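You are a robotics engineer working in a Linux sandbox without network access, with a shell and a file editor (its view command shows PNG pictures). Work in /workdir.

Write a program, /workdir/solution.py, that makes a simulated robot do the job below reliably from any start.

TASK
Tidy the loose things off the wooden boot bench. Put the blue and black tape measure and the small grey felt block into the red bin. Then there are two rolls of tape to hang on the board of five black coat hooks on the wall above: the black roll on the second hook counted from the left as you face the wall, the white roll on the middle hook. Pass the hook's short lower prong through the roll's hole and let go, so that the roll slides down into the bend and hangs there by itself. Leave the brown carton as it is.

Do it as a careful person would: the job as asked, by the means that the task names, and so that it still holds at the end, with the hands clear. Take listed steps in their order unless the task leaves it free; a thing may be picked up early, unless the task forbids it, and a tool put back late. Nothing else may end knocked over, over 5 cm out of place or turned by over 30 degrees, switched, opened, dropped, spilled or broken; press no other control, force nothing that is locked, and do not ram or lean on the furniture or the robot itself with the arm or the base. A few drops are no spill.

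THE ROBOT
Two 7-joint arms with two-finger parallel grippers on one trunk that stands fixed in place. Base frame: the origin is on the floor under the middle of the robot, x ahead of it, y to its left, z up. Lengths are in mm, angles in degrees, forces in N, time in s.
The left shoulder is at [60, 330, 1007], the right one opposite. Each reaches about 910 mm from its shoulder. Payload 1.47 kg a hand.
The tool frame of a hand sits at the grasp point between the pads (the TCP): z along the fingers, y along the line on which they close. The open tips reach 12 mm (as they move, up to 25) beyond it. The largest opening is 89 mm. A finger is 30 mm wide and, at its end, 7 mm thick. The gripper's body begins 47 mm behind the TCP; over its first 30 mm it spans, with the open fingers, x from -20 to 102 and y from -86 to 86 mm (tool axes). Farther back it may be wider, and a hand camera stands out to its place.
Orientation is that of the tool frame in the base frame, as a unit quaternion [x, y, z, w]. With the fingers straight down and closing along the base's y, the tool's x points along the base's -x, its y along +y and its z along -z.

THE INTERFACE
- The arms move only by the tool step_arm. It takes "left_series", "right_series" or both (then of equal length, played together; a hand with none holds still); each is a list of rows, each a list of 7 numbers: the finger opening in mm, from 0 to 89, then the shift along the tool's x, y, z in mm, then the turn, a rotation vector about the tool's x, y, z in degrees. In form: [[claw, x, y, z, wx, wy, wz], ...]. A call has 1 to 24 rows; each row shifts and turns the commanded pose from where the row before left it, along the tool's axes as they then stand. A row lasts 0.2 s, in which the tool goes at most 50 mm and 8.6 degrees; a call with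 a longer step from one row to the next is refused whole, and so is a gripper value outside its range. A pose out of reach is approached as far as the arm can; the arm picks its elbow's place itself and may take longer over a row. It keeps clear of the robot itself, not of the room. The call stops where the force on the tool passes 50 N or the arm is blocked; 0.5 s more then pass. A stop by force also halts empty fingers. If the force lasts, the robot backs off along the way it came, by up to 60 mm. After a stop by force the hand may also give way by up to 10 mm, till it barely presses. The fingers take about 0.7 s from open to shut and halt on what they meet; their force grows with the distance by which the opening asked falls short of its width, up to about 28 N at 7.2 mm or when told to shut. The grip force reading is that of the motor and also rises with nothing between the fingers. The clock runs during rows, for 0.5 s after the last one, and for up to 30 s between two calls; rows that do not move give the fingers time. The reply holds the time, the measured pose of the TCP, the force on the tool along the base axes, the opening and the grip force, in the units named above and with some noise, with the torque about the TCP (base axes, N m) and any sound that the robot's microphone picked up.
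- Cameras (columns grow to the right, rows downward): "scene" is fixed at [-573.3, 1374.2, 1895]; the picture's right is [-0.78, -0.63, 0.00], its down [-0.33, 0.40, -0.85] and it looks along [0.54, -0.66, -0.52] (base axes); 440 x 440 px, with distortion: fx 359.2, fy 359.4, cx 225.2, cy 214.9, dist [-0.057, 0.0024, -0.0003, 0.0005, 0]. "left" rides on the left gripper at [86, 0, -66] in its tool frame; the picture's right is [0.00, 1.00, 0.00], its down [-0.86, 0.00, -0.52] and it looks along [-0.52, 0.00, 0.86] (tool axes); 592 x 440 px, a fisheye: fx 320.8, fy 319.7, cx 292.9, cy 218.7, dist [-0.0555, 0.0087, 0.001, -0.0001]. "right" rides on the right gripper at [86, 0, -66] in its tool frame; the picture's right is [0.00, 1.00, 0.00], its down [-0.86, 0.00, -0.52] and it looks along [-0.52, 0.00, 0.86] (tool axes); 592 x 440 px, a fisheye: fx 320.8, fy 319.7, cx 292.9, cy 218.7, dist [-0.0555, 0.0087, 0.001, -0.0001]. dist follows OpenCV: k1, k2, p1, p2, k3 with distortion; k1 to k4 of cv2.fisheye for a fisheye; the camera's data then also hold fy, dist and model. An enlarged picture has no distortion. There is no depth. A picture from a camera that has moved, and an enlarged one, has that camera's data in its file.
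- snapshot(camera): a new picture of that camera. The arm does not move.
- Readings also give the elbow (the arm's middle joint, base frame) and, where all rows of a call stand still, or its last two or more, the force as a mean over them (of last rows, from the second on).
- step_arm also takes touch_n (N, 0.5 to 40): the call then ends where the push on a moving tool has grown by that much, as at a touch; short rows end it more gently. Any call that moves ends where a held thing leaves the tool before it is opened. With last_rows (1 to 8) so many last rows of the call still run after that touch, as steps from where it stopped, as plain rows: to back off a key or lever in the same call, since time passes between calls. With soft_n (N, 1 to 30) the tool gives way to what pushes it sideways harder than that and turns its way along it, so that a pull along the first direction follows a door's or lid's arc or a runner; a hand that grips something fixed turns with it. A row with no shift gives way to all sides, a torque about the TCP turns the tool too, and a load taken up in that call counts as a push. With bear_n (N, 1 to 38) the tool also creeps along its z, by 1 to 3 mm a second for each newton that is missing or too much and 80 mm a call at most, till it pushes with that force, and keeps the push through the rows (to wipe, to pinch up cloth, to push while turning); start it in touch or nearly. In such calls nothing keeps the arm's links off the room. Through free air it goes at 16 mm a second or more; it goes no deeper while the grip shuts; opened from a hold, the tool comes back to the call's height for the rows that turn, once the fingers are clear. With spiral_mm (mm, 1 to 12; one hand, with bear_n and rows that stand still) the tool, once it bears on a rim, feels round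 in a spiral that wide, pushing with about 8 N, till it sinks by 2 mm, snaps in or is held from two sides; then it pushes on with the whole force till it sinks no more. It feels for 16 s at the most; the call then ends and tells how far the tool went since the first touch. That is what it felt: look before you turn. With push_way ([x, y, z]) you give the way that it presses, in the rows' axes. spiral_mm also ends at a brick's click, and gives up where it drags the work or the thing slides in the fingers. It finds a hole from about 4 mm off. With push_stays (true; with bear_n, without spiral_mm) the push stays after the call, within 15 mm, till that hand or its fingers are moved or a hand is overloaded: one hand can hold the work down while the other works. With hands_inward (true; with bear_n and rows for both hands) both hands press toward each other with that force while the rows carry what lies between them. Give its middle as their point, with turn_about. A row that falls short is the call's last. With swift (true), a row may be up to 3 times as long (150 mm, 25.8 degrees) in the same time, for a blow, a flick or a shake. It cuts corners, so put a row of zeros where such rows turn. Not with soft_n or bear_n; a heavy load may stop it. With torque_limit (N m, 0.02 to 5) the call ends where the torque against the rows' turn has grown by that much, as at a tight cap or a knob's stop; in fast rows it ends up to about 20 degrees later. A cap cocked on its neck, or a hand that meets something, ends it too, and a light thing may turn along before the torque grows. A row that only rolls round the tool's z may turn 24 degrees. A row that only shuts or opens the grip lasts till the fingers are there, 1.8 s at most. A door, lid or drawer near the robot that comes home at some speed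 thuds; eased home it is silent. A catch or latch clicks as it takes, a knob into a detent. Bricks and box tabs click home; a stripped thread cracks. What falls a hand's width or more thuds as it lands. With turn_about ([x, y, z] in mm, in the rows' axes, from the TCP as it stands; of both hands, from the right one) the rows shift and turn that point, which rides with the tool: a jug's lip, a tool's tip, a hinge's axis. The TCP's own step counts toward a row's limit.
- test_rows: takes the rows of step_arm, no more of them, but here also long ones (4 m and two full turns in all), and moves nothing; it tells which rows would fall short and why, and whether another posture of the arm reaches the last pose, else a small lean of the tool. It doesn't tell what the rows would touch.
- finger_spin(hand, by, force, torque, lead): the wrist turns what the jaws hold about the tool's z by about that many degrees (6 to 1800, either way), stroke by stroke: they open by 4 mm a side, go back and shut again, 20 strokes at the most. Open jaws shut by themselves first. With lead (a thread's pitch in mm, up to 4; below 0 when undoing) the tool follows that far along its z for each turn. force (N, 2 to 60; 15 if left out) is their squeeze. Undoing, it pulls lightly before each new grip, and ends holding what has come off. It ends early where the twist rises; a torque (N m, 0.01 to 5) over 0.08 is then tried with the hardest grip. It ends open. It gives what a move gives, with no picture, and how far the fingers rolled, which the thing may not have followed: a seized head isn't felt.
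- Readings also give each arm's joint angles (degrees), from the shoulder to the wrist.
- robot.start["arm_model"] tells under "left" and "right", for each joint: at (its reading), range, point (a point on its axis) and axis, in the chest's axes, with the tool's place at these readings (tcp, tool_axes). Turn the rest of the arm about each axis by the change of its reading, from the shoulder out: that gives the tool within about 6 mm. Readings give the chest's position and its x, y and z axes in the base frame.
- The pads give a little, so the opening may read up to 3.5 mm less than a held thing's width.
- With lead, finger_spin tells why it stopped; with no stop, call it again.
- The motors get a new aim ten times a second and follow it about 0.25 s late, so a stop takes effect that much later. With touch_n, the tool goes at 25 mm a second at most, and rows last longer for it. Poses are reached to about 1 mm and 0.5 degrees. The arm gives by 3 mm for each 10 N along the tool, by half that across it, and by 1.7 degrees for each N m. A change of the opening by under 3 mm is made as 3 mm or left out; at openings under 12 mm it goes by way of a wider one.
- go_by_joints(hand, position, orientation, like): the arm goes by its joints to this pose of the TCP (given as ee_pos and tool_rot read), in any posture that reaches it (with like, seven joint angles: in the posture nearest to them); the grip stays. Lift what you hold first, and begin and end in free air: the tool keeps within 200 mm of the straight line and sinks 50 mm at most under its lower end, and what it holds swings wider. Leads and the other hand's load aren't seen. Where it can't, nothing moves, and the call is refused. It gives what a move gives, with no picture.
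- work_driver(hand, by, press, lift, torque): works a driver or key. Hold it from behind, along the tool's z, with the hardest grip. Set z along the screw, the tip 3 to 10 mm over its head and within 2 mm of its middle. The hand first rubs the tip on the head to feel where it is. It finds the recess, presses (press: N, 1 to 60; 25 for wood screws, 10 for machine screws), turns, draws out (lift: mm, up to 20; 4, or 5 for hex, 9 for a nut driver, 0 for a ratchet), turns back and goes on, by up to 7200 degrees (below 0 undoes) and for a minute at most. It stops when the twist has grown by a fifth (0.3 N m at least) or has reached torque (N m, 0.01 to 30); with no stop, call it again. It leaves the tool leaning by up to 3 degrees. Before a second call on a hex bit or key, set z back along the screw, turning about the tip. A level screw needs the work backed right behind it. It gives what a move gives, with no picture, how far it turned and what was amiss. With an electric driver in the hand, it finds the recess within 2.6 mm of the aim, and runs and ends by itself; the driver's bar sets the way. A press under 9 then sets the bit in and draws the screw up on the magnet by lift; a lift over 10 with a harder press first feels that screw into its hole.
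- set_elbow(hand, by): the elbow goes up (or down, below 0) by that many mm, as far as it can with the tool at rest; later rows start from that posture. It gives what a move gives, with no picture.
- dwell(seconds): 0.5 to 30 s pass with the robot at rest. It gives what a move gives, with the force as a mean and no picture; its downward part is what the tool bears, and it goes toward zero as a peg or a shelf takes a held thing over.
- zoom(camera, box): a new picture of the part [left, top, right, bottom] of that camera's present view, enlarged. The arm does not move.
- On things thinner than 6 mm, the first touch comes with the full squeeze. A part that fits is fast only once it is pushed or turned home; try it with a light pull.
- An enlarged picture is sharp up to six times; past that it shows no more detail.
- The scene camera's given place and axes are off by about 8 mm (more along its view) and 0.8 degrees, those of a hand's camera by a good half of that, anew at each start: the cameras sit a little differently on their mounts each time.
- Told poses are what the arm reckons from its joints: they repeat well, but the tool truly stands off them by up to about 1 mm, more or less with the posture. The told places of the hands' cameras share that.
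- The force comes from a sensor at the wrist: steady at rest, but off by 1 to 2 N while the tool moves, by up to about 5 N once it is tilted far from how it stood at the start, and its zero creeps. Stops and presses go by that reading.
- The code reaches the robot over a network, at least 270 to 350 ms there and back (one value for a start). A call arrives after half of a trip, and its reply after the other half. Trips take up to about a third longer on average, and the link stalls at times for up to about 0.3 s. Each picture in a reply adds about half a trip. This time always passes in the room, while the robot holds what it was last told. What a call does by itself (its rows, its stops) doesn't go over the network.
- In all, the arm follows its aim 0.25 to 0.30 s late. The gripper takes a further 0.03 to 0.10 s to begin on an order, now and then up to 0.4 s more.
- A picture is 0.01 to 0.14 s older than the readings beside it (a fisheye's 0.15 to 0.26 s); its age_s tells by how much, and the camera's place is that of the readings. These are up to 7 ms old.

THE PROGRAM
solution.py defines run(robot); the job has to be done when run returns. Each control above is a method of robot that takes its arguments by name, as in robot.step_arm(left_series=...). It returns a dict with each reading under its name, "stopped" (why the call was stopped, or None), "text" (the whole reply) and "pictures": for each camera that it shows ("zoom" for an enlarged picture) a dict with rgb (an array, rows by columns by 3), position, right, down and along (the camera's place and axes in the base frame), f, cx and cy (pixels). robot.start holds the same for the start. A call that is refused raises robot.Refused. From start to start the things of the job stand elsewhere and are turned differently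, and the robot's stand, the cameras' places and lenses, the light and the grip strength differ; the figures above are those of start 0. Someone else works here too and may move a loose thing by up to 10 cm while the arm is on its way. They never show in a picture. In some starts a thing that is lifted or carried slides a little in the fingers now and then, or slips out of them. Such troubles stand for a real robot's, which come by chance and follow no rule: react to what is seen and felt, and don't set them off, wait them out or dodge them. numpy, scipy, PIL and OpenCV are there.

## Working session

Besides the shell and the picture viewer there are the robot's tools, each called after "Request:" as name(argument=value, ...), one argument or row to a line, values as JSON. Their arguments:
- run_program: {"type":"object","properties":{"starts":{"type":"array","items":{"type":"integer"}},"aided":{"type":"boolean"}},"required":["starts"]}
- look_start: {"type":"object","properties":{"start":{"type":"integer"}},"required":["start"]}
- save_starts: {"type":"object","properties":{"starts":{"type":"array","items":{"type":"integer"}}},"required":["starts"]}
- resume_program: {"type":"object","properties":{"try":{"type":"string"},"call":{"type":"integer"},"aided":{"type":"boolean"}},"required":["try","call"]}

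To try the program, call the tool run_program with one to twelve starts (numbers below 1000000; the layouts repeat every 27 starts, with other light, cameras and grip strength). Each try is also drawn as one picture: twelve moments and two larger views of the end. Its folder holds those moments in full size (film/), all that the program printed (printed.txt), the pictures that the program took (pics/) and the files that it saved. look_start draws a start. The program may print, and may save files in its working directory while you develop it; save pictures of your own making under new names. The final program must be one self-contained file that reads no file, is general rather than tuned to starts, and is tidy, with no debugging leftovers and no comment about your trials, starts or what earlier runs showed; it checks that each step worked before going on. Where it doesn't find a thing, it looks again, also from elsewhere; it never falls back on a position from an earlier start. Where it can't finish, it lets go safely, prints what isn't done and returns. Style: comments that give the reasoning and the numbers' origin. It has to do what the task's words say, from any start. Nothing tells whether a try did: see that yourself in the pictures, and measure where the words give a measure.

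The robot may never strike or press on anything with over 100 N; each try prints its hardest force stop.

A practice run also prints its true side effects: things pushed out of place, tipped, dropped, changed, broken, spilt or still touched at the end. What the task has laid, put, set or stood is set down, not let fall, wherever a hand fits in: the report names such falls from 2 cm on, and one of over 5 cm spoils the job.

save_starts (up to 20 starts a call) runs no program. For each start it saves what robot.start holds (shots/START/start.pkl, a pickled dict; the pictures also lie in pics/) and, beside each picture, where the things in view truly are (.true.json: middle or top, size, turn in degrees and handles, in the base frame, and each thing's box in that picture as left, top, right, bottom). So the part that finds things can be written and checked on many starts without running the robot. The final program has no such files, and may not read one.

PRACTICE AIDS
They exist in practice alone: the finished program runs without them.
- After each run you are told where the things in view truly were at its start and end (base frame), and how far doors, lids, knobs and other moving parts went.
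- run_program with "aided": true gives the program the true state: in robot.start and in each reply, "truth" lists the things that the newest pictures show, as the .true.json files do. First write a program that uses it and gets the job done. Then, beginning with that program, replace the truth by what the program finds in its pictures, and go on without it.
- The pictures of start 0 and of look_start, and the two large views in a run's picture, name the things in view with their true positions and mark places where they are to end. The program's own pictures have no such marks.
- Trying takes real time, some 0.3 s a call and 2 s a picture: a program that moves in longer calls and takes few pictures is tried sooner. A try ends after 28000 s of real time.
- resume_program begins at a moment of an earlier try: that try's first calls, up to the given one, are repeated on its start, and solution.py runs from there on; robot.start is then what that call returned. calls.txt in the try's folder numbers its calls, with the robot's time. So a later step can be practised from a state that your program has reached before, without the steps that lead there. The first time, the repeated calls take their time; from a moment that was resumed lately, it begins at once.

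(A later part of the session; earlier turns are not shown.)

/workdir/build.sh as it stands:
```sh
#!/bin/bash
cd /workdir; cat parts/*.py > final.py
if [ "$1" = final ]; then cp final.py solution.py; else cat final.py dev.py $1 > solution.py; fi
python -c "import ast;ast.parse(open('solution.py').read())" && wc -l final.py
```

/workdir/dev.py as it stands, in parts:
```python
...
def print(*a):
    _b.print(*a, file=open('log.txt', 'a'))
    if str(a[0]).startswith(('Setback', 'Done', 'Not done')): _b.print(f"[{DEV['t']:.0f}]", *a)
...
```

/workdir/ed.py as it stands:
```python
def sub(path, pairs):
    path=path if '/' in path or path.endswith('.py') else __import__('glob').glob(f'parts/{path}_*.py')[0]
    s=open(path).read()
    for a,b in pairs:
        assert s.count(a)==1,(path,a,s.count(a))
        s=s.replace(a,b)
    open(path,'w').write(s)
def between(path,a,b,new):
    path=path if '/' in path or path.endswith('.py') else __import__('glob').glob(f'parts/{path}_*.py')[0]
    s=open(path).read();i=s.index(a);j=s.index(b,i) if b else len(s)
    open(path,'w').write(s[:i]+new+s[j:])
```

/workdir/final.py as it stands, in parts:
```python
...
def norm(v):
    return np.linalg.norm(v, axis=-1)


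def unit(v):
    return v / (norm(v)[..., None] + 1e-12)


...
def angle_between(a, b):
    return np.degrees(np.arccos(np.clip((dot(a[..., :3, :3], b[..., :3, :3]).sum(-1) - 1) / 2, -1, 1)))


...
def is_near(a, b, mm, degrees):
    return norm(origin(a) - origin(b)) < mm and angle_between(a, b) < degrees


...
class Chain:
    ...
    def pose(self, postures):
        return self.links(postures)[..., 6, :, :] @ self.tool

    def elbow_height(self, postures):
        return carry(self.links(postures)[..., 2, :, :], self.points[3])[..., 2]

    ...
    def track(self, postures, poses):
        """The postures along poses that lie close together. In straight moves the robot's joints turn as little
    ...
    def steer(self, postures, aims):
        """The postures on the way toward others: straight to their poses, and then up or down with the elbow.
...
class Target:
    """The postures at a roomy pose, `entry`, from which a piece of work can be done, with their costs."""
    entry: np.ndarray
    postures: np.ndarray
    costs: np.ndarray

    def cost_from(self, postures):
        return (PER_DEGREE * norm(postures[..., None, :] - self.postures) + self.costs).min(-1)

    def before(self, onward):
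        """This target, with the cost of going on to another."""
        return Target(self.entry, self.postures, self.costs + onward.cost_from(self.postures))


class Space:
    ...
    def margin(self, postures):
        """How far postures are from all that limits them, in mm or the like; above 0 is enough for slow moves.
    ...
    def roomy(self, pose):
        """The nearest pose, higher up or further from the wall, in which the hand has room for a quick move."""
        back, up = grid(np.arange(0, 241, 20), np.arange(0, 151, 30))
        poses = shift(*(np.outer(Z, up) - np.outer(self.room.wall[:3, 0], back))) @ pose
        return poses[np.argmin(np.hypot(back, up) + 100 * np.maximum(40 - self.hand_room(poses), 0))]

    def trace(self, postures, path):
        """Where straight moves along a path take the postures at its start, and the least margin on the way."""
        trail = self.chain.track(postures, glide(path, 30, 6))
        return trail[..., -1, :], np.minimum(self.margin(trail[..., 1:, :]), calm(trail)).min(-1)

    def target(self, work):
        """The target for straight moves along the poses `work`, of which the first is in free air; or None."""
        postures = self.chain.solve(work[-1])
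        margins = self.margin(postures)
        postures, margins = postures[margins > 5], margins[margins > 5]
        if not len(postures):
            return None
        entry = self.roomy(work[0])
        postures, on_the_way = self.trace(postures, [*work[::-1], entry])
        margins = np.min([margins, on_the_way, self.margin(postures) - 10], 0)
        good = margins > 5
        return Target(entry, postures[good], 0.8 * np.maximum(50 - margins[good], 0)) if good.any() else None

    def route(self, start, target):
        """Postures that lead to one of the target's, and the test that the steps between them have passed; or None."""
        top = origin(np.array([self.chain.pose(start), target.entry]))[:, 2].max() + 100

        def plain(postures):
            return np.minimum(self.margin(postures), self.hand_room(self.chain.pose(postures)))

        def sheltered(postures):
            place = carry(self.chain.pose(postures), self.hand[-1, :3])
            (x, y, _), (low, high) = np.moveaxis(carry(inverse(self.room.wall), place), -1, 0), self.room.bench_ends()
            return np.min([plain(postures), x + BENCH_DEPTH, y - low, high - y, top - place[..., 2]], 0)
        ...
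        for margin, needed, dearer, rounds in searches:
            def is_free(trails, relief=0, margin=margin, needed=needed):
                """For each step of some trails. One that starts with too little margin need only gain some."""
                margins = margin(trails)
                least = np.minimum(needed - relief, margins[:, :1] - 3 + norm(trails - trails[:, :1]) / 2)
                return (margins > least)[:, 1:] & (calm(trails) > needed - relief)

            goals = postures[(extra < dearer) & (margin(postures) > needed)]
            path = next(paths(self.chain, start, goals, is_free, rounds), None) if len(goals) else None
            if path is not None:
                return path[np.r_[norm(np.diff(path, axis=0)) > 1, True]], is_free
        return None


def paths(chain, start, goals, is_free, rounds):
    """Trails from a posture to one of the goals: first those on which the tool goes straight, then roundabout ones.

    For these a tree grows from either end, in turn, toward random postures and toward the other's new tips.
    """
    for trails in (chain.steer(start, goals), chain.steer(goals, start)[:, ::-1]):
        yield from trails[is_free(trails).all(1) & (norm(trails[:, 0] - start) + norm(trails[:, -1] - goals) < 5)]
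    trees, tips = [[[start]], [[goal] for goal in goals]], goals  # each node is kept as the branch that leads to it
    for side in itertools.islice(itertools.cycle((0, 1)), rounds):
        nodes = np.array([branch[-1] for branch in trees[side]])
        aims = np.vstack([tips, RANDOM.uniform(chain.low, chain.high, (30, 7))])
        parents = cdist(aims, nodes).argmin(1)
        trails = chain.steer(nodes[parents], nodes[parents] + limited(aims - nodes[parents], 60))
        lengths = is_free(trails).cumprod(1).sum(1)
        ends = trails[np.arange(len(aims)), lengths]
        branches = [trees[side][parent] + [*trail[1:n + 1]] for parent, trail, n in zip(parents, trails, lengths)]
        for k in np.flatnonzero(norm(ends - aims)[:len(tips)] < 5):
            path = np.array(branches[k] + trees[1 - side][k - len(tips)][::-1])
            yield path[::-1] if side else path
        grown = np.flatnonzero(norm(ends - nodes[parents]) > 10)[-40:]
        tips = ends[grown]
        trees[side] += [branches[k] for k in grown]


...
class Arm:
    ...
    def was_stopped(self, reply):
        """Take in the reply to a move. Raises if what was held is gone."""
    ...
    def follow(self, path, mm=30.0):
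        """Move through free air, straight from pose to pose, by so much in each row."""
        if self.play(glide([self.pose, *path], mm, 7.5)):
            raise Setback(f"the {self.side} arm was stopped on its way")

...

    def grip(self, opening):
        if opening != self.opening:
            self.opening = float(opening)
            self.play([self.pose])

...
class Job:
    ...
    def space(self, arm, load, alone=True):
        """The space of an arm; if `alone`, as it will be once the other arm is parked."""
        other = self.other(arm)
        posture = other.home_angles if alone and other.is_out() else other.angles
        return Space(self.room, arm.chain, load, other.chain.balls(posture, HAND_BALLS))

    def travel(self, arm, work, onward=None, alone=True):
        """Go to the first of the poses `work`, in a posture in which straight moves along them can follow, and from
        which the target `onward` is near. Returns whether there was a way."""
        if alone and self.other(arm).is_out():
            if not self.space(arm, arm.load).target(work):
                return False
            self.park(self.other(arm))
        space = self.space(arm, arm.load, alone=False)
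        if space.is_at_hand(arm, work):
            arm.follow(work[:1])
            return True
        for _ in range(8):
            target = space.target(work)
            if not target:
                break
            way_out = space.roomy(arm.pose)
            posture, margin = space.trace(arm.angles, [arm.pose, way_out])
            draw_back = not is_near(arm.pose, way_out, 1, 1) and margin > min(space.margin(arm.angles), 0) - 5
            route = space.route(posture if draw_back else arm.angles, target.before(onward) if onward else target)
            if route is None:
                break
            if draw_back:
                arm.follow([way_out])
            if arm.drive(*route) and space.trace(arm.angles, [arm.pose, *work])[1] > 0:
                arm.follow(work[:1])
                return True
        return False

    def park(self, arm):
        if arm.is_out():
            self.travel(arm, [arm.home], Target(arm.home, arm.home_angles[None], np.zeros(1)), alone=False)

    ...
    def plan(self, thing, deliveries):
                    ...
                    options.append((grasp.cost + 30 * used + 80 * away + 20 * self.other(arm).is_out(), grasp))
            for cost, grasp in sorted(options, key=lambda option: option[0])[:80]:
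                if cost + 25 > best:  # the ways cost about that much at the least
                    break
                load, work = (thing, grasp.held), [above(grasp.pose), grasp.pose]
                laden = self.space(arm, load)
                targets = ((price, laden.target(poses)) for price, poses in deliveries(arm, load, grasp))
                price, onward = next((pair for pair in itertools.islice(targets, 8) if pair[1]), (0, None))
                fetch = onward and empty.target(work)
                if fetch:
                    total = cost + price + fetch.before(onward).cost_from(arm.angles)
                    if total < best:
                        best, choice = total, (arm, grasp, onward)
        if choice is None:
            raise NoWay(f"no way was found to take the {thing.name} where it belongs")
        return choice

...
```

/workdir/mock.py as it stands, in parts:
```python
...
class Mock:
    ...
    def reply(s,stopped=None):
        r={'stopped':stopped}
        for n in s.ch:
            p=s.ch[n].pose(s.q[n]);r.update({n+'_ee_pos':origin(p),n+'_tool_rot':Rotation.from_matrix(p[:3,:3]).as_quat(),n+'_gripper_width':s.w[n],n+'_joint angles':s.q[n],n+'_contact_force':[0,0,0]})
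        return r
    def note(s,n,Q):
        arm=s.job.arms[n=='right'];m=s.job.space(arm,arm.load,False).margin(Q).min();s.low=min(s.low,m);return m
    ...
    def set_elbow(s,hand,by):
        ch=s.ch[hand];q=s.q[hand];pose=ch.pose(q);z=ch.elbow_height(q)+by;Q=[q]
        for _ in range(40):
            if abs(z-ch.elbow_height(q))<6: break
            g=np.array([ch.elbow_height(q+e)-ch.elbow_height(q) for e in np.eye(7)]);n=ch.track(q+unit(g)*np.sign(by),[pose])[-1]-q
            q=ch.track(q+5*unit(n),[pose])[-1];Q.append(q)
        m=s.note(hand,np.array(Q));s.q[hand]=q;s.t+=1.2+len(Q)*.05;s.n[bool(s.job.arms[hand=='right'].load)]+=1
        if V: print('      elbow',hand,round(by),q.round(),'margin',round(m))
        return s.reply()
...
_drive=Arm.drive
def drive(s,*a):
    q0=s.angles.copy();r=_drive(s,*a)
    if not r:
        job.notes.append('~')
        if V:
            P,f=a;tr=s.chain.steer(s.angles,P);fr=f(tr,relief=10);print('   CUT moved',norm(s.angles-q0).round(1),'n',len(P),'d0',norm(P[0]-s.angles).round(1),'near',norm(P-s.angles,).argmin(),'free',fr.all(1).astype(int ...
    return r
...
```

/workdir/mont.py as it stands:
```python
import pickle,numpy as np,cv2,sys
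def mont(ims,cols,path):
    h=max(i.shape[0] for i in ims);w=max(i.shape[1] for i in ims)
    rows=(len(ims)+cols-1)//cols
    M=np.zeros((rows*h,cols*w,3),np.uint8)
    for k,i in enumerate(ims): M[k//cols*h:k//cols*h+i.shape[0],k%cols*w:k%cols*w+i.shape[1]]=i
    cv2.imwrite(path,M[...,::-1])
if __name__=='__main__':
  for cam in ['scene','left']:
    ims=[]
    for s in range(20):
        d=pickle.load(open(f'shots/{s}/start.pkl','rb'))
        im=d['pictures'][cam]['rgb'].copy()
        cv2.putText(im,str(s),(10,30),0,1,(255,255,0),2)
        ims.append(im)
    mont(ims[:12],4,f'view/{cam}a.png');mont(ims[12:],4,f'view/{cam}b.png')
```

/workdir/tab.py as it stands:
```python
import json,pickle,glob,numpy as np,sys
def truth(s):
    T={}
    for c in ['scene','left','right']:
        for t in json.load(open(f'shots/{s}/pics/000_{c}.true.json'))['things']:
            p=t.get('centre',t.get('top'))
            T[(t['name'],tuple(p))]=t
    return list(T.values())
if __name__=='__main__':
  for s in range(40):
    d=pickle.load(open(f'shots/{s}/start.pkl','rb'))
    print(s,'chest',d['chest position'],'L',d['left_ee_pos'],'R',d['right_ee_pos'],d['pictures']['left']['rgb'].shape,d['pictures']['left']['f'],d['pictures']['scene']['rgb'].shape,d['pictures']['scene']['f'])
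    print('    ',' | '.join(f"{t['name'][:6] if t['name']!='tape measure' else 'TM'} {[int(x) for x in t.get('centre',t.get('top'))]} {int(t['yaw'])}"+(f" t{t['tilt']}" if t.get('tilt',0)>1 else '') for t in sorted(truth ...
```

```bash
cd /workdir && python - <<'E'
from ed import *
sub('f',[("""            path = next(paths(self.chain, start, goals, is_free, rounds), None) if len(goals) else None
            if path is not None:
                return path[np.r_[norm(np.diff(path, axis=0)) > 1, True]], is_free
        return None
""","""            for path in paths(self.chain, start, goals, is_free, rounds) if len(goals) else ():
                if stops := stops_along(self.chain, start, path, is_free):
                    return stops, is_free
        return None


def stops_along(chain, start, path, is_free):
    \"\"\"The few postures of a path to steer for, each the furthest that is in reach from the last; or None.\"\"\"
    stops, path = [], path[np.r_[norm(np.diff(path, axis=0)) > 1, True]]
    while len(path):
        trails = chain.steer(start, path)
        certain = angle_between(chain.pose(start), chain.pose(path)) < 170  # half a turn could go either way round
        reached = np.flatnonzero(is_free(trails).all(1) & (norm(trails[:, -1] - path) < 8) & certain)
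        if not len(reached):
            return None
        stops.append(path[reached[-1]])
        start, path = trails[reached[-1], -1], path[reached[-1] + 1:]
    return stops
"""),
("""(norm(trails[:, 0] - start) + norm(trails[:, -1] - goals) < 5)]
""","""(norm(trails[:, 0] - start) + norm(trails[:, -1] - goals) < 5)][:3]
""")])
between('g','    def drive(','    def grip(','''    def drive(self, stops, is_free):
        """Steer for one posture after another, as long as the way is free. Returns whether it was so to the end.

        go_by_joints isn't used for this, since it may choose quite another posture and sweep through the room.
        """
        def outcome(stop):
            trails = self.chain.steer(self.angles, stop[None])
            return trails[0, -1] if is_free(trails, relief=10).all() else None

        for stop in stops:
            if outcome(stop) is None:
                return False
            if not is_near(self.pose, self.chain.pose(stop), 3, 1):
                self.follow([self.chain.pose(stop)], 30 if self.load else 45)
            if (end := outcome(stop)) is None:
                return False
            rise = self.chain.elbow_height(end) - self.chain.elbow_height(self.angles)
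            if abs(rise) > 4:  # the robot stops about 3 mm short
                self.was_stopped(self.robot.set_elbow(hand=self.side, by=float(rise + 3 * np.sign(rise))))
        return True

''')
between('mock.py',"        if V:\n            P,f=a","    return r\nArm.drive","        if V: print('   CUT moved',norm(s.angles-q0).round(1),len(a[0]))\n")
E
./build.sh; (OMP_NUM_THREADS=1 python mock.py "range(0,14)" -v > m0.txt 2>&1 & OMP_NUM_THREADS=1 python mock.py "range(14,27)" -v > m1.txt 2>&1; wait); grep -hE "^[0-9]+ (ok|MISS)|Setback|Error|^\[" m0.txt m1.txt | cut -c1-200
```

```text
1607 final.py
0 ok [] t 278 swings [9, 4] low 19 cpu 19 out 0 [(38,623),(50,636),(116,0),(115,0)] ta:l0 ta:l0 fe:l0 fe:l10 bl:l0 bl:l0 wh:l27 wh:l27
1 ok [] t 292 swings [9, 4] low 22 cpu 23 out 0 [(66,643),(55,606),(116,0),(136,0)] ta:r0 ta:r0 fe:r0 fe:r0 bl:l0 ~ bl:l0 wh:l0 wh:l0
2 ok [] t 278 swings [6, 2] low 35 cpu 23 out 0 [(91,689),(35,601),(123,0),(125,0)] ta:r0 ta:r0 fe:r25 fe:r25 bl:l0 bl:l0 wh:l0 wh:l0
3 ok [] t 274 swings [5, 1] low 31 cpu 16 out 0 [(43,623),(51,604),(143,0),(127,0)] ta:r0 ta:r0 fe:r38 fe:r38 bl:l0 bl:l0 wh:l0 wh:l0
4 ok [] t 269 swings [4, 1] low 39 cpu 14 out 0 [(38,623),(54,606),(116,0),(144,0)] ta:r0 ta:r0 fe:r0 fe:r0 bl:l0 bl:l0 wh:l0 wh:l0
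5 ok [] t 274 swings [2, 1] low 9 cpu 15 out 0 [(35,623),(29,638),(150,0),(128,0)] ta:r0 ta:r0 fe:r22 fe:r22 bl:l0 bl:l0 wh:l0 wh:l0
6 ok [] t 274 swings [7, 0] low 28 cpu 17 out 0 [(40,623),(58,623),(116,0),(114,0)] ta:r0 ta:r0 fe:r12 fe:r12 bl:l0 bl:l0 wh:l0 wh:l0
7 ok [] t 264 swings [3, 1] low 11 cpu 12 out 0 [(34,623),(43,606),(121,0),(137,0)] ta:r0 ta:r0 fe:r6 fe:r0 bl:l0 bl:l0 wh:l0 wh:l0
8 ok [] t 265 swings [4, 0] low 43 cpu 15 out 0 [(48,623),(48,638),(117,0),(129,0)] ta:r0 ta:r0 fe:r6 fe:r6 bl:l0 bl:l0 wh:l0 wh:l0
9 ok [] t 270 swings [3, 2] low 38 cpu 13 out 0 [(35,623),(58,640),(125,0),(125,0)] ta:r0 ta:r0 fe:r38 fe:r39 bl:l0 bl:l0 wh:l0 wh:l0
10 ok [] t 266 swings [3, 0] low 23 cpu 15 out 0 [(40,623),(26,638),(124,0),(132,0)] ta:r0 ta:r0 fe:r12 fe:r6 bl:l0 bl:l0 wh:l0 wh:l0
11 ok [] t 284 swings [6, 1] low 31 cpu 16 out 0 [(50,623),(52,606),(140,0),(139,0)] ta:r0 ta:r0 fe:r37 fe:r37 bl:l45 bl:l45 wh:l45 wh:l45
12 ok [] t 293 swings [9, 5] low 14 cpu 16 out 0 [(33,620),(63,615),(116,0),(116,0)] ta:l83 ta:l71 fe:l38 fe:l34 bl:l0 bl:l0 wh:l27 wh:l27
13 ok [] t 274 swings [4, 3] low 18 cpu 12 out 0 [(44,623),(64,636),(118,0),(116,0)] ta:r0 ta:r0 fe:r6 fe:r0 bl:l0 bl:l0 wh:l0 wh:l0
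[167.2 136.5   1.9   0.6] [332.6 298.2   5.    3.2]
14 ok [] t 269 swings [4, 0] low 56 cpu 18 out 0 [(33,623),(49,631),(129,0),(132,0)] ta:r0 ta:r0 fe:r25 fe:r25 bl:l0 bl:l0 wh:l0 wh:l0
15 ok [] t 282 swings [7, 2] low 20 cpu 18 out 0 [(110,997),(32,610),(116,0),(166,0)] ta:l0 ta:l0 fe:l0 fe:l0 bl:l0 bl:l0 wh:l18 wh:l18
16 ok [] t 291 swings [7, 5] low -11 cpu 17 out 0 [(41,623),(65,641),(116,0),(139,0)] ta:r16 ta:r12 fe:r23 fe:r23 bl:l0 bl:l0 wh:l0 wh:l0
Setback: the right arm fell short.
17 ok [] t 335 swings [16, 2] low -149 cpu 28 out 0 [(111,641),(56,638),(116,0),(123,0)] ta:r0 ta:r0 ~ fe:r23 fe:r30 ~ bl:l0 bl:l0 wh:r0 wh:r0
18 ok [] t 274 swings [7, 4] low 35 cpu 17 out 0 [(33,623),(39,636),(125,0),(125,0)] ta:r0 ta:r0 fe:r0 fe:r0 bl:l0 bl:l0 wh:l0 wh:l0
19 ok [] t 273 swings [3, 0] low 39 cpu 14 out 0 [(64,623),(53,606),(118,0),(146,0)] ta:r0 ta:r0 fe:r0 fe:r0 ~ bl:l0 bl:l0 wh:l0 wh:l0
20 ok [] t 269 swings [5, 3] low 33 cpu 12 out 0 [(41,655),(36,606),(116,0),(116,0)] ta:r0 ~ ta:r0 fe:r0 fe:r0 bl:l0 bl:l0 wh:l0 wh:l0
21 ok [] t 276 swings [5, 4] low 31 cpu 19 out 0 [(33,623),(36,606),(150,0),(132,0)] ta:r0 ta:r0 fe:r44 fe:r44 bl:l0 bl:l0 wh:l0 wh:l0
22 ok [] t 287 swings [7, 5] low 16 cpu 18 out 0 [(73,665),(38,640),(142,0),(116,0)] ta:r0 ta:r0 fe:r12 fe:r12 bl:r74 bl:r75 wh:r0 wh:r0
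23 ok [] t 295 swings [5, 2] low 5 cpu 18 out 0 [(50,627),(61,636),(115,0),(138,0)] ta:l12 ta:l12 fe:r0 fe:r0 bl:l0 bl:l0 wh:l0 wh:l0
Setback: the hook is out of reach, as the roll now sits in the fingers.
24 ok [] t 394 swings [6, 1] low 21 cpu 34 out 0 [(44,623),(78,602),(365,0),(131,0)] ta:r0 ta:r0 NOWAY felt block fe:l44 ~ fe:l44 fe:r0 fe:r0 bl:l0 bl:l0 x bl:l0 bl:l0 wh:l0 wh:l0
25 ok [] t 289 swings [10, 4] low 21 cpu 20 out 0 [(64,686),(61,636),(116,0),(116,0)] ta:r0 ta:r0 ~ fe:r0 fe:r0 bl:l0 bl:l0 wh:l0 wh:l0
26 ok [] t 302 swings [9, 2] low 38 cpu 16 out 0 [(40,622),(60,606),(149,0),(116,0)] ta:r50 ta:r44 fe:r0 fe:r0 bl:l0 ~ bl:l0 wh:r0 wh:r0
[170.6 134.4   2.    0.7] [473.9 279.6   6.    4.9]
```

```bash
cd /workdir && grep -n -B22 -A6 "fell short" m1.txt | cut -c1-170; echo; grep -n -B14 -A4 "out of reach" m1.txt | cut -c1-170; echo; grep -n -A22 "^14 ok" m1.txt | cut -c1-170;  grep -n -B8 -A3 "margin -1[01]" m1.txt | cut -c1-170
```

```text
290-      rows right 10 [ 589. -106.  604.] margin 86
291-      elbow right -8 [  -0.   60.   23.   99.  -62.   25. -109.] margin 86
292-    travel right [ 629. -106.  604.] True cpu 0.7
293-  plan felt block right lean 10 yaw 177 cost 30 onward 123 0.0 cpu 1.8
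294-    travel right [ 628. -106.  604.] True cpu 0.0
295-      rows right 23 [ 628. -106.  489.] margin 47
296-      rows right 8 [ 628. -106.  604.] margin 47
297-    route 1 0.2
298-      rows right 15 [ 469. -526.  638.] margin 47
299-    travel right [ 469. -526.  608.] True cpu 0.3
300-    travel right [ 457. -516.  608.] True cpu 0.0
301-      rows right 13 [ 457. -516.  545.] margin 12
302-      rows right 13 [ 457. -516.  481.] margin 52
303-      rows right 6 [ 457. -516.  608.] margin 10
304-    route 3 1.6
305-      rows right 21 [367.  -7. 879.] margin 9
306-      elbow right -77 [-46.  73.  64. 122.  29.  62. -76.] margin 84
307-      rows right 20 [ 554. -152. 1264.] margin 34
308-      elbow right 52 [ -5.   6.  46. 129. 222. 112.  68.] margin -149
309-   CUT moved 398.9 3
310-    route 3 0.7
311-      rows right 9 [ 360.  186. 1185.] margin -149
312:Setback: the right arm fell short.
313-    route 2 0.7
314-      elbow right -180 [ -8.  85.  81. 113. 123.  91.  56.] margin 11
315-      rows right 7 [ 370.   20. 1380.] margin 54
316-      elbow right -23 [  8.  95. 128. 130. 149. 113.  34.] margin 51
317-    travel right [ 370.   20. 1380.] True cpu 0.8
318-  plan black roll left lean 30 yaw 0 cost 0 onward 38 0.0 cpu 1.3

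998-    route 2 1.2
999-      rows left 12 [585. 128. 760.] margin 95
1000-      rows left 14 [ 554.  286. 1143.] margin 112
1001-      rows left 13 [ 525.  433. 1500.] margin 112
1002-    travel left [ 545.  433. 1500.] True cpu 1.4
1003-    route 1 0.0
1004-    route 1 0.0
1005-    route 1 0.0
1006-    route 1 0.0
1007-    route 1 0.0
1008-    route 1 0.0
1009-    route 1 0.0
1010-    route 1 0.0
1011-    travel left [ 608.  433. 1543.] False cpu 0.6
1012:Setback: the hook is out of reach, as the roll now sits in the fingers.
1013-    route 3 1.7
1014-      rows left 16 [ 580.  147. 1197.] margin 97
1015-      rows left 18 [602. 394. 749.] margin 97
1016-      rows left 6 [538. 476. 612.] margin 90

82:14 ok [] t 269 swings [4, 0] low 56 cpu 18 out 0 [(33,623),(49,631),(129,0),(132,0)] ta:r0 ta:r0 fe:r25 fe:r25 bl:l0 bl:l0 wh:l0 wh:l0
83-  plan tape measure left lean 0 yaw -83 cost 0 onward 16 0.0 cpu 0.2
84-    route 1 0.3
85-      rows left 19 [277. 445. 619.] margin 31
86-      elbow left 120 [ 101.  -41. -151.  151. -113.   20.   20.] margin 35
87-    travel left [277. 445. 619.] True cpu 0.4
88-  plan tape measure left lean 0 yaw -85 cost 0 onward 16 0.0 cpu 0.2
89-    travel left [276. 443. 619.] True cpu 0.0
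90-      rows left 23 [276. 443. 504.] margin 20
91-      rows left 8 [276. 443. 619.] margin 20
92-    route 2 4.9
93-      rows left 21 [637.  91. 997.] margin 33
94-      rows left 13 [642. 113. 623.] margin 89
95-    travel left [642. 113. 623.] True cpu 5.0
96-    travel left [640. 116. 623.] True cpu 0.0
97-      rows left 13 [640. 116. 560.] margin 77
98-      rows left 13 [640. 116. 496.] margin 56
99-      rows left 6 [640. 116. 623.] margin 56
100-  plan felt block left lean 0 yaw -126 cost 0 onward 16 3.0 cpu 1.0
101-    route 1 0.1
102-      rows left 6 [444. 296. 602.] margin 91
103-    travel left [444. 296. 602.] True cpu 0.1
104-  plan felt block left lean 0 yaw -126 cost 0 onward 16 2.0 cpu 0.2
166-    route 2 0.6
167-      rows left 23 [ 342.  389. 1255.] margin 74
168-      elbow left -10 [  44.  -48.  -27.  104.  -18.  102. -121.] margin 84
169-      rows left 7 [ 327.  330. 1230.] margin 62
170-    travel left [ 327.  330. 1230.] True cpu 0.7
171-15 ok [] t 282 swings [7, 2] low 20 cpu 18 out 0 [(110,997),(32,610),(116,0),(166,0)] ta:l0 ta:l0 fe:l0 fe:l0 bl:l0 bl:l0 wh:l18 wh:l18
172-  plan tape measure right lean 20 yaw 179 cost 16 onward 93 0.0 cpu 0.2
173-    route 2 0.8
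174:      rows right 12 [ 434.  151. 1043.] margin -11
175-      rows right 12 [570. -93. 618.] margin 58
176-    travel right [610. -93. 618.] True cpu 0.9
177-  plan tape measure right lean 20 yaw 179 cost 12 onward 96 0.0 cpu 0.2
```

```bash
cd /workdir && python - <<'E'
from ed import *
sub('mock.py',[("        m=s.note(hand,np.array(Q));","        if V and s.note(hand,np.array(Q))<-20: print('ELB',z,np.c_[np.array(Q),ch.elbow_height(np.array(Q))][::2].round())\n        m=s.note(hand,np.array(Q));")])
E
OMP_NUM_THREADS=1 python mock.py "[17]" -v | grep -A24 ELB
```

```text
ELB 1007.5236490980199 [[ -35.  102.  103.  127.  124.   98.   -7.  955.]
 [ -37.   96.  100.  127.  128.  103.   -4.  985.]
 [ -38.   90.   98.  128.  133.  108.   -1. 1016.]
 [ -39.   84.   96.  129.  138.  112.    3. 1046.]
 [ -40.   77.   95.  129.  143.  116.    7. 1075.]
 [ -40.   71.   94.  130.  149.  119.   11. 1104.]
 [ -41.   66.   92.  131.  155.  121.   16. 1130.]
 [ -41.   60.   92.  131.  161.  123.   21. 1155.]
 [ -41.   54.   91.  131.  167.  125.   26. 1179.]
 [ -41.   49.   90.  132.  174.  126.   31. 1200.]
 [ -41.   43.   89.  132.  180.  126.   36. 1220.]
 [ -41.   38.   88.  132.  187.  126.   41. 1237.]
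 [ -41.   32.   87.  131.  193.  125.   46. 1253.]
 [ -40.   27.   85.  131.  200.  123.   51. 1266.]
 [ -38.   22.   83.  131.  206.  121.   56. 1277.]
 [ -35.   16.   79.  130.  211.  119.   60. 1285.]
 [ -31.   12.   74.  130.  215.  117.   63. 1290.]
 [ -25.    9.   67.  129.  218.  115.   65. 1293.]
 [ -18.    8.   60.  129.  220.  114.   66. 1294.]
 [ -12.    6.   53.  129.  221.  113.   67. 1295.]
 [  -5.    6.   46.  129.  222.  112.   68. 1295.]]
      elbow right 52 [ -5.   6.  46. 129. 222. 112.  68.] margin -149
   CUT moved 398.9 3
    route 3 0.6
      rows right 9 [ 360.  186. 1185.] margin -149
```

```bash
cd /workdir && python - <<'E'
from ed import *
sub('mock.py',[("if abs(z-ch.elbow_height(q))<6: break","if (z-ch.elbow_height(q))*np.sign(by)<5: break"),("for _ in range(40):","for _ in range(100):"),("q=ch.track(q+5*unit(n),[pose])[-1];Q.append(q)","q=ch.track(q+2*unit(n),[pose])[-1];Q.append(q)"),("len(Q)*.05","len(Q)*.02")])
sub('f',[('''    """The postures at a roomy pose, `entry`, from which a piece of work can be done, with their costs."""
    entry: np.ndarray
''','''    """The postures from which a piece of work can be done, with their costs."""
    work: list  # its poses; the postures are those at the first, which is a roomy one
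'''),
('''
    def before(self, onward):
        """This target, with the cost of going on to another."""
        return Target(self.entry, self.postures, self.costs + onward.cost_from(self.postures))
''',''),
('''    def target(self, work):
        """The target for straight moves along the poses `work`, of which the first is in free air; or None."""
''','''    def target(self, work, onward=None):
        """The target for straight moves along the poses `work`, of which the first is in free air; or None.

        A posture is the cheaper, the more margin it has and the more directly it leads on to the target `onward`.
        """
'''),
('''        entry = self.roomy(work[0])
        postures, on_the_way = self.trace(postures, [*work[::-1], entry])
        margins = np.min([margins, on_the_way, self.margin(postures) - 10], 0)
        good = margins > 5
        return Target(entry, postures[good], 0.8 * np.maximum(50 - margins[good], 0)) if good.any() else None
''','''        work = [self.roomy(work[0]), *work]
        postures, on_the_way = self.trace(postures, work[::-1])
        margins = np.min([margins, on_the_way, self.margin(postures) - 10], 0)
        postures, costs = postures[margins > 5], 0.8 * np.maximum(50 - margins[margins > 5], 0)
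        if not len(postures):
            return None
        if onward:
            costs += onward.cost_from(postures) + 15 * (self.trace(postures, [work[0], onward.work[0]])[1] < 15)
        return Target(work, postures, costs)
'''),
("target.entry]","target.work[0]]"),
('''                if stops := stops_along(self.chain, start, path, is_free):
''','''                stops, end = stops_along(self.chain, start, path, is_free)
                if stops and self.trace(end, target.work)[1] > 3:
'''),
('''    """The few postures of a path to steer for, each the furthest that is in reach from the last; or None."""
''','''    """The few postures of a path to steer for, each the furthest in reach from the last, and where they lead."""
'''),
('''        if not len(reached):
            return None
''','''        if not len(reached):
            return [], start
'''),
("    return stops\n","    return stops, start\n"),
])
sub('i',[("            target = space.target(work)\n","            target = space.target(work, onward)\n"),
("target.before(onward) if onward else target)","target)"),
("Target(arm.home, arm.home_angles","Target([arm.home], arm.home_angles"),
("""                fetch = onward and empty.target(work)
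""","""                fetch = onward and empty.target(work, onward)
"""),
("fetch.before(onward).cost_from","fetch.cost_from")])
E
./build.sh; (OMP_NUM_THREADS=1 python mock.py "range(0,14)" -v > m0.txt 2>&1 & OMP_NUM_THREADS=1 python mock.py "range(14,27)" -v > m1.txt 2>&1; wait); grep -hE "^[0-9]+ (ok|MISS)|Setback|Error|^\[" m0.txt m1.txt | cut -c1-200
```

```text
1611 final.py
0 ok [] t 278 swings [8, 4] low 19 cpu 24 out 0 [(38,623),(50,636),(116,0),(115,0)] ta:l0 ta:l0 fe:l0 fe:l10 bl:l4 bl:l4 wh:l27 wh:l27
1 ok [] t 299 swings [12, 3] low 17 cpu 33 out 0 [(45,623),(55,606),(116,0),(116,0)] ta:r0 ta:r0 fe:r0 fe:r0 bl:l0 ~ bl:l0 wh:l4 wh:l4
2 ok [] t 295 swings [7, 2] low 38 cpu 28 out 0 [(60,663),(35,601),(135,0),(205,0)] ta:r0 ta:r0 ~ fe:r25 fe:r25 bl:l0 bl:l0 wh:l0 wh:l0
3 ok [] t 272 swings [4, 2] low 33 cpu 19 out 0 [(43,623),(51,604),(129,0),(126,0)] ta:r0 ta:r0 fe:r38 fe:r38 bl:l0 bl:l0 wh:l0 wh:l0
4 ok [] t 272 swings [6, 2] low 36 cpu 19 out 0 [(38,623),(54,606),(118,0),(114,0)] ta:r0 ta:r0 fe:r0 fe:r0 bl:l0 bl:l0 wh:l0 wh:l0
5 ok [] t 272 swings [3, 1] low 9 cpu 20 out 0 [(35,623),(29,638),(116,0),(126,0)] ta:r0 ta:r0 fe:r22 fe:r22 bl:l0 bl:l0 wh:l0 wh:l0
6 ok [] t 271 swings [5, 1] low 28 cpu 20 out 0 [(40,623),(60,632),(116,0),(116,0)] ta:r0 ta:r0 fe:r12 fe:r12 bl:l0 bl:l0 wh:l0 wh:l0
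7 ok [] t 265 swings [4, 2] low 11 cpu 14 out 0 [(34,623),(43,606),(115,0),(130,0)] ta:r0 ta:r0 fe:r6 fe:r0 bl:l0 bl:l0 wh:l0 wh:l0
8 ok [] t 262 swings [3, 0] low 38 cpu 20 out 0 [(48,623),(48,638),(122,0),(130,0)] ta:r0 ta:r0 fe:r6 fe:r6 bl:l0 bl:l0 wh:l0 wh:l0
9 ok [] t 269 swings [4, 1] low 25 cpu 16 out 0 [(35,623),(58,640),(116,0),(116,0)] ta:r0 ta:r0 fe:r38 fe:r39 bl:l0 bl:l0 wh:l0 wh:l0
10 ok [] t 270 swings [3, 0] low 23 cpu 22 out 0 [(40,623),(26,638),(122,0),(136,0)] ta:r0 ta:r0 fe:r12 fe:r6 bl:l0 bl:l0 wh:l0 wh:l0
11 ok [] t 276 swings [4, 1] low 33 cpu 21 out 0 [(50,623),(52,606),(125,0),(200,0)] ta:r0 ta:r0 fe:r37 fe:r37 bl:l50 bl:l50 wh:l45 wh:l45 ~
12 ok [] t 294 swings [9, 4] low 14 cpu 24 out 0 [(33,620),(64,623),(116,0),(115,0)] ta:l83 ta:l71 fe:l38 fe:l34 bl:l4 bl:l4 wh:l27 wh:l27
13 ok [] t 284 swings [6, 3] low 39 cpu 16 out 0 [(44,623),(64,636),(118,0),(116,0)] ta:r0 ta:r0 fe:r6 fe:r0 bl:l0 bl:l0 wh:l0 wh:l0 ~
[169.5 136.7   1.9   0.6] [434.2 298.2   5.    3.1]
14 ok [] t 271 swings [4, 0] low 35 cpu 21 out 0 [(33,623),(49,631),(127,0),(115,0)] ta:r0 ta:r0 fe:r25 fe:r25 bl:l0 bl:l0 wh:l0 wh:l0
15 ok [] t 275 swings [7, 1] low 20 cpu 23 out 0 [(111,997),(32,610),(116,0),(155,0)] ta:l0 ta:l0 fe:l0 fe:l0 bl:l0 bl:l0 wh:l18 wh:l18
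16 ok [] t 279 swings [7, 2] low -11 cpu 20 out 0 [(41,623),(65,641),(116,0),(121,0)] ta:r16 ta:r12 fe:r23 fe:r23 bl:l0 bl:l0 wh:l0 wh:l0
17 ok [] t 323 swings [10, 2] low 27 cpu 34 out 0 [(57,702),(55,638),(116,0),(112,0)] ta:r0 ta:r0 fe:r24 fe:r30 bl:l0 bl:l0 wh:r0 wh:r0
18 ok [] t 268 swings [5, 2] low 22 cpu 21 out 0 [(33,623),(39,636),(116,0),(127,0)] ta:r0 ta:r0 fe:r0 fe:r0 bl:l0 bl:l0 wh:l0 wh:l0
19 ok [] t 272 swings [3, 0] low 39 cpu 16 out 0 [(64,623),(53,606),(118,0),(146,0)] ta:r0 ta:r0 fe:r0 fe:r0 ~ bl:l0 bl:l0 wh:l0 wh:l0
20 ok [] t 265 swings [5, 2] low 21 cpu 15 out 0 [(38,623),(36,606),(116,0),(116,0)] ta:r0 ~ ta:r0 fe:r0 fe:r0 bl:l0 bl:l0 wh:l0 wh:l0
21 ok [] t 268 swings [3, 2] low 31 cpu 23 out 0 [(33,623),(36,606),(116,0),(116,0)] ta:r0 ta:r0 fe:r44 fe:r44 bl:l0 bl:l0 wh:l0 wh:l0
22 ok [] t 283 swings [5, 6] low 16 cpu 23 out 0 [(73,666),(38,640),(122,0),(113,0)] ta:r0 ta:r0 fe:r12 fe:r12 bl:r74 bl:r75 wh:r0 wh:r0
23 ok [] t 300 swings [4, 1] low 5 cpu 27 out 0 [(45,622),(68,678),(116,0),(158,0)] ta:l12 ta:l12 fe:r0 fe:r0 bl:l0 bl:l0 wh:l0 wh:l0
24 ok [] t 341 swings [5, 0] low 21 cpu 43 out 0 [(44,623),(78,602),(121,0),(116,0)] ta:r0 ta:r0 NOWAY felt block fe:l44 ~ fe:l44 fe:r0 fe:r0 bl:l0 bl:l0 wh:l0 wh:l0
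25 ok [] t 280 swings [6, 2] low 23 cpu 26 out 0 [(47,623),(62,634),(116,0),(116,0)] ta:r0 ta:r0 fe:r31 fe:r31 bl:l0 bl:l0 wh:l0 wh:l0
26 ok [] t 310 swings [12, 3] low 24 cpu 23 out 0 [(40,622),(60,606),(116,0),(116,0)] ta:r50 ta:r44 fe:r0 fe:r0 bl:l0 ~ bl:l0 wh:r0 wh:r0 ~
[179.  144.2   2.    0.7] [364.1 279.6   5.    4.5]
```

```bash
cd /workdir && cat tr.py tc.py tv.py tab.py; ls runs; grep -v "^\[.*travel\|feel" runs/019_start22/log.txt | cut -c1-190 | head -60
```

```text
import pickle,time,sys,glob
for f in ['a_geometry','b_things','c_vision','d_rack']: exec(open(f'parts/{f}.py').read())
from mont import mont
np.set_printoptions(precision=2,suppress=True,linewidth=200)
def L(name): return pickle.load(open(glob.glob(f'runs/{name}*/S.pkl')[-1],'rb'))
def mk(s):
    v=View(s['p'],s['mount'],s['cast'])
    for part in [PALM,*finger_parts(s['w'])]: v.hidden|=v.region(carry(s['tool'],part),3)
    return v
def true_rack(S):
    for s in S:
        for t in s['truth']:
            if 'third' in t['name']: return shift(*t['top'])@spin(Z,t['yaw']+90)@shift(-5.7,0,-32)
def big(v,k=4): return cv2.resize((np.clip(v.lens['rgb']/255.,0,1)**0.55*255).astype(np.uint8),None,fx=k,fy=k,interpolation=cv2.INTER_CUBIC)
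def dots(im,px,c,k=4,r=1):
    for p in px: cv2.circle(im,tuple(np.round((p+.5)*k-.5).astype(int).tolist()),r,c,-1)
def crop(im,v,pt,w,h,k=4):
    c=((v.project(pt)+.5)*k).astype(int);return cv2.getRectSubPix(im,(w,h),(float(c[0]),float(c[1])))
# close-up accuracy on saved views
exec(open('tr.py').read())
N={'red bin':'parts bin','black roll':'tape roll','white roll':'tape roll','tape measure':'tape measure','felt block':'felt block'}
E={}
for r in sys.argv[1:]:
  for f in sorted(glob.glob(f'runs/{r}*/S.pkl')):
    S=pickle.load(open(f,'rb'));last=[]
    for k,s in enumerate(S):
        if s['wall'] is None or origin(s['tool'])[2]>900 or s['load'] or any(np.allclose(s['tool'],l,atol=4) for l in last): continue
        last.append(s['tool'])
        T=[Thing("red bin","red",[BIN]),Thing("carton","brown",[CARTON]),Thing("black roll","black",[ROLL]),Thing("white roll","white",[ROLL]),Thing("tape measure","blue and black",tape_measure_shapes()),Thing("felt block","grey",block_shapes())]
        room=Room(T,s['wall'])
        v=mk(s)
        try: ob=bench_region(v,room)
        except Setback: continue
        o=''
        for t in T:
            t.pose=s['known'][t.name];t.shape=t.shapes[0]
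        for t in T:
            if t.pose is not None and origin(t.pose)[2]>600: continue
            fo=locate(v,s['wall'],ob,t,T[0])
            if fo and (fo[0] is ROLL or fo[0] is CARTON): v.hidden|=v.region(carry(fo[1],fo[0].points()))
            if t.name=='carton': continue
            if not fo and t.pose is not None and t.shape is ROLL: v.hidden|=v.region(carry(t.pose,ROLL.points()))
            if not fo:
                if t.pose is not None and norm(origin(t.pose)[:2]-origin(s['tool'])[:2])<70: o+=f' MISSED {t.name}'
                continue
            sh,p,iv=fo
            if norm(origin(p)-v.eye)>330: continue
            c=[x for x in s['truth'] if x['name']==N[t.name]]
            if not c: o+=f' GHOST {t.name}';continue
            tt=min(c,key=lambda x:norm(np.array(x['centre'])-origin(p)));e=origin(p)[:2]-tt['centre'][:2]
            dy=0 if sh is ROLL else (np.degrees(np.arctan2(p[1,0],p[0,0]))-tt['yaw']+90)%180-90
            if tt['tilt']>10: dy=0
            E.setdefault(t.name,[]).append((norm(e),abs(dy)))
            if norm(e)>4 or abs(dy)>5 or (sh is not t.shapes[0])!=(tt['tilt']>10): o+=f" {t.name}{'' if sh is t.shapes[0] else '(fallen)'} {e} {dy:.0f} iv{iv:.2f}"
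        if o: print(f.split('/')[1],k,o)
for n,e in E.items(): print(n,len(e),np.median(e,0),np.max(e,0))
import pickle,time,sys
for f in ['a_geometry','b_things','c_vision']: exec(open(f'parts/{f}.py').read())
from tab import truth
np.set_printoptions(precision=2,suppress=True,linewidth=200)
def toolpose(d,n): return frame(Rotation.from_quat(d[n+'_tool_rot']).as_matrix(),d[n+'_ee_pos'])
def mkview(p,tool,w,mount,cast):
    v=View(p,mount,cast)
    for part in [PALM,*finger_parts(w)]: v.hidden|=v.region(carry(tool,part),3)
    return v
def castof(p):
    c=np.median((p['rgb'][60:380,100:500].reshape(-1,3)+1.0)/(p['rgb'][60:380,100:500,1].reshape(-1,1)+1.0),0);return c
def things():
    return [Thing('bin','red',[BIN]),Thing('black','black',[ROLL]),Thing('white','white',[ROLL]),Thing('tm','blue and black',tape_measure_shapes()),Thing('block','grey',block_shapes()),Thing('carton','brown',[CARTON])]
def truths(s):
    T=truth(s);h=[t for t in T if 'second' in t['name']][0];yaw=h['yaw']+90
    wall=spin(Z,yaw)@shift(np.array(h['top'])@turn(Z,yaw)[:,0]+55,0,460)
    rolls=sorted([t for t in T if t['name']=='tape roll'],key=lambda t:-carry(inverse(wall),t['centre'])[1])
    g=lambda n:[t for t in T if t['name']==n][0]
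    return wall,dict(bin=g('parts bin'),black=rolls[0],white=rolls[1],tm=g('tape measure'),block=g('felt block'))
if __name__=='__main__':
  E={};W=[]
  for s in range(int(sys.argv[1]),int(sys.argv[2])):
    d=pickle.load(open(f'shots/{s}/start.pkl','rb'));t0=time.time();V=[]
    for n in('left','right'):
        p=d['pictures'][n];tool=toolpose(d,n);w=d[n+'_gripper_width'];cast=castof(p)
        V.append(mkview(p,tool,w,calibrate(p,tool,w,cast),cast))
    wall=find_wall(V);tw,T=truths(s);e=step_between(tw,wall);W.append(e[[0,5]]);line=f'{s} wall {e[0]:.1f} {e[5]:.2f} |'
    for v in V:
        th=things();wl=refit_wall(v,wall,0.3)[0];ob=bench_region(v,Room([],wl))
        for t in th:
            r=locate(v,wl,ob,t,th[0])
            if r is None: line+=f' {t.name}:-';continue
            if t.name=='carton': line+=f" carton:{(carry(inverse(tw),origin(r[1]))-carry(inverse(tw),T['black']['centre']))[:2].round()}";continue
            t.shape,t.pose=r[:2];dp=origin(t.pose)[:2]-T[t.name]['centre'][:2]
            dy=(np.degrees(np.arctan2(t.pose[1,0],t.pose[0,0]))-T[t.name]['yaw']+90)%180-90 if t.shape is not ROLL else 0
            E.setdefault(t.name,[]).append([*dp,dy])
            line+=f" {t.name}:{norm(dp):.0f}"+(f"/{dy:.0f}" if dy else '')+('F' if t.shape is not t.shapes[0] else '')
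            if t.shape is ROLL: v.hidden|=v.region(carry(t.pose,ROLL.hull))
        line+=' |'
    print(line,round(time.time()-t0,1))
  print('wall',np.mean(W,0),np.std(W,0))
  for k,e in E.items(): e=np.array(e);print(k,len(e),np.median(e,0),1.48*np.median(np.abs(e-np.median(e,0)),0))
import json,pickle,glob,numpy as np,sys
def truth(s):
    T={}
    for c in ['scene','left','right']:
        for t in json.load(open(f'shots/{s}/pics/000_{c}.true.json'))['things']:
            p=t.get('centre',t.get('top'))
            T[(t['name'],tuple(p))]=t
    return list(T.values())
if __name__=='__main__':
  for s in range(40):
    d=pickle.load(open(f'shots/{s}/start.pkl','rb'))
    print(s,'chest',d['chest position'],'L',d['left_ee_pos'],'R',d['right_ee_pos'],d['pictures']['left']['rgb'].shape,d['pictures']['left']['f'],d['pictures']['scene']['rgb'].shape,d['pictures']['scene']['f'])
    print('    ',' | '.join(f"{t['name'][:6] if t['name']!='tape measure' else 'TM'} {[int(x) for x in t.get('centre',t.get('top'))]} {int(t['yaw'])}"+(f" t{t['tilt']}" if t.get('tilt',0)>1 else '') for t in sorted(truth(s),key=lambda t:t['name'])))
002_start1
004_start1
005_start1
006_start1
007_start1
008_start1
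009_start1
010_start1
011_start1
012_start1
013_start0
013_start1
014_start0
014_start2
014_start3
015_start0
015_start11
015_start15
015_start16
015_start22
015_start26
016_start0
016_start11
016_start12
016_start16
016_start22
016_start3
017_start12
018_start1
019_start12
019_start16
019_start22
020_start1
021_start1
022_start1
023_start11
024_start11
[0s c0] look#1 wall 747.7 -45.1 
[0s c0] look#1 wall 752.6 -45.1 
[0s c0] plan tape measure right at [ 291.  -351.8  504.1] lean 0 yaw -66 open 54 cost 0 held [ 0.  -0.  44.1] tests 0 cpu 2
[14s c8] look#2 wall 752.6 -45.1  white roll:[0.4 0.5]/0 tape measure:[-1.1 -0.2]/1
   STOPPED step_arm stopped in row 7 (right hand): the held thing left the tool; the commanded pose is now the measured one
Setback: the tape measure slipped out of the fingers.
[30s c15] SEARCH tape measure
[38s c21] look#3 wall 751.8 -45.1  white roll:[-0.6  0.1]/0 felt block:[-45.5 250.1]/10
[42s c24] look#4 wall 752.5 -45.1  felt block:[-45.5 250.1]/10
[59s c34] look#5 wall 752.2 -45.1 
[63s c37] look#6 wall 752.4 -45.1 
[73s c43] look#7 wall 752.3 -45.1 
[83s c49] look#8 wall 753.7 -45.1 
[83s c49] plan tape measure right at [ 349.5 -360.6  504.1] lean 0 yaw -180 open 54 cost 0 held [-0.   0.  44.1] tests 0 cpu 10
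[92s c54] look#9 wall 756.0 -45.1  black roll:[-0.2 -1.4]/0 white roll:[-0.6  0.1]/0 tape measure:[-15.7   7.4]/-1
[92s c54] plan tape measure right at [ 325.3 -364.6  504.1] lean 0 yaw -69 open 54 cost 0 held [-0.   0.  44.1] tests 0 cpu 12
[99s c58] look#10 wall 753.0 -45.1  white roll:[-0.6  0.1]/0 tape measure:[-15.7   7.4]/-1
Setback: the fingers shut to 0 mm on the tape measure.
[114s c66] look#11 wall 752.2 -45.1  white roll:[-0.6  0.1]/0 tape measure:[-19.5  -3.1]/5
[114s c66] plan tape measure right at [ 383.1 -391.4  504. ] lean 10 yaw 115 open 54 cost 6 held [ 5.8 -0.  43.6] tests 0 cpu 14
[123s c71] look#12 wall 752.2 -45.1  white roll:[-0.6  0.1]/0
[123s c71] SEARCH tape measure
[131s c76] look#13 wall 752.9 -45.1  white roll:[ 0.3 -0.8]/0 tape measure:[-19.5  -3.1]/5 felt block:[-1.6 -1.4]/0
[139s c81] look#14 wall 753.0 -45.1  white roll:[ 0.3 -0.8]/0 tape measure:[-19.5  -3.1]/5 felt block:[-1.6 -1.4]/0
Setback: the hand touched something on its way down to the tape measure.
[152s c86] plan tape measure right at [ 378.8 -403.3  504.1] lean 0 yaw 115 open 54 cost 11 held [10.8 -0.  44.1] tests 0 cpu 18
[153s c88] look#15 wall 752.5 -45.0  white roll:[ 0.3 -0.8]/0 tape measure:[-19.5  -3.1]/5 felt block:[-1.6 -1.4]/0
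[153s c88] plan tape measure right at [ 381.8 -394.9  504. ] lean 10 yaw 115 open 54 cost 6 held [-5.8 -0.  43.6] tests 0 cpu 18
Setback: the hand touched something on its way down to the tape measure.
[164s c92] plan tape measure right at [ 378.8 -403.3  504.1] lean 0 yaw 115 open 54 cost 11 held [10.8 -0.  44.1] tests 0 cpu 19
[166s c94] look#16 wall 753.0 -45.0  white roll:[ 0.3 -0.8]/0 tape measure:[-19.5  -3.1]/5 felt block:[-1.6 -1.4]/0
Setback: the hand touched something on its way down to the tape measure.
[176s c98] plan tape measure right at [ 386.1 -383.   504.1] lean 0 yaw 115 open 54 cost 11 held [-10.8  -0.   44.1] tests 0 cpu 20
[178s c100] look#17 wall 752.5 -45.0  white roll:[-1.2 -3.1]/0 tape measure:[-19.5  -3.1]/5 felt block:[-1.6 -1.4]/0
Setback: the hand touched something on its way down to the tape measure.
[188s c103] plan tape measure right at [ 379.4 -401.5  504. ] lean 10 yaw 115 open 54 cost 17 held [16.5 -0.  41.8] tests 0 cpu 21
[189s c105] look#18 wall 752.6 -45.0  white roll:[-1.2 -3.1]/0 tape measure:[-19.5  -3.1]/5 felt block:[-1.6 -1.4]/0
[189s c105] plan tape measure right at [ 383.7 -389.7  503.5] lean 20 yaw 115 open 54 cost 12 held [11.5 -0.  42.1] tests 0 cpu 22
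Setback: the hand touched something on its way down to the tape measure.
[199s c108] plan felt block right at [ 378.3 -610.3  490.8] lean 20 yaw -179 open 72 cost 12 held [ 7.7  0.  30. ] tests 0 cpu 23
[209s c114] look#19 wall 752.3 -45.0  felt block:[-1.1 -0.9]/0
   STOPPED step_arm stopped in row 5 (right hand): the held thing left the tool; the commanded pose is now the measured one
Setback: the felt block slipped out of the fingers.
[226s c122] SEARCH felt block
[234s c128] look#20 wall 752.2 -45.0  felt block:[ 13.1 225.5]/0
Setback: no way was found to take the felt block where it belongs.
Setback: no way was found to take the felt block where it belongs.
Setback: no way was found to take the felt block where it belongs.
Setback: no way was found to take the felt block where it belongs.
Setback: no way was found to take the felt block where it belongs.
Setback: no way was found to take the felt block where it belongs.
[246s c130] SWING FAILED right [ 100.   47. -128.  135. -156.  -18. -152.] -> [  91.   74. -142.  111. -146.  -32. -151.] now [ -1. -13.  28. 118.  86. -77. -54.] margin -20 links 175@13 han
[251s c134] rack [ 98. 100.  99. 100. 100.] moved [-0.4 -0.1  4.5] err [ 0.9 -1.5 -1.4]
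[251s c134] plan black roll right at [ 622.3 -249.1  492. ] lean 45 yaw -30 open 50.0 cost 65 held [-20.2 -43.   25.2] tests 0 cpu 28
[264s c141] look#22 wall 753.9 -45.1  black roll:[-0.2 -1.4]/0 white roll:[-1.  -2.3]/0 tape measure:[11.7 12.6]/68
[278s c147] taken, width 24.8 [-115.  -86.  128.   89.   22.   41.   99.]
[286s c150] grip#23 held [ -6.  -39.5  11.7] axis 38.2 sup 0.62 roll err [-0.2 -1.3 -0.8] tilt 64.7 64
[286s c150] rack [73. 69. 99. 96. 36.] moved [-0.6 -0.4 -0.4] err [ 0.5 -2.2 -1.5]
[291s c154] grip#24 held [ -6.4 -40.7  11.3] axis 38.8 sup 0.54 roll err [ 0.4 -1.8 -0.6] tilt 57.4 57
[291s c154] rack [69. 23. 97. 77.  0.] moved [-0.6 -1.2  0.2] err [ 0.9 -3.4 -1.8]
```

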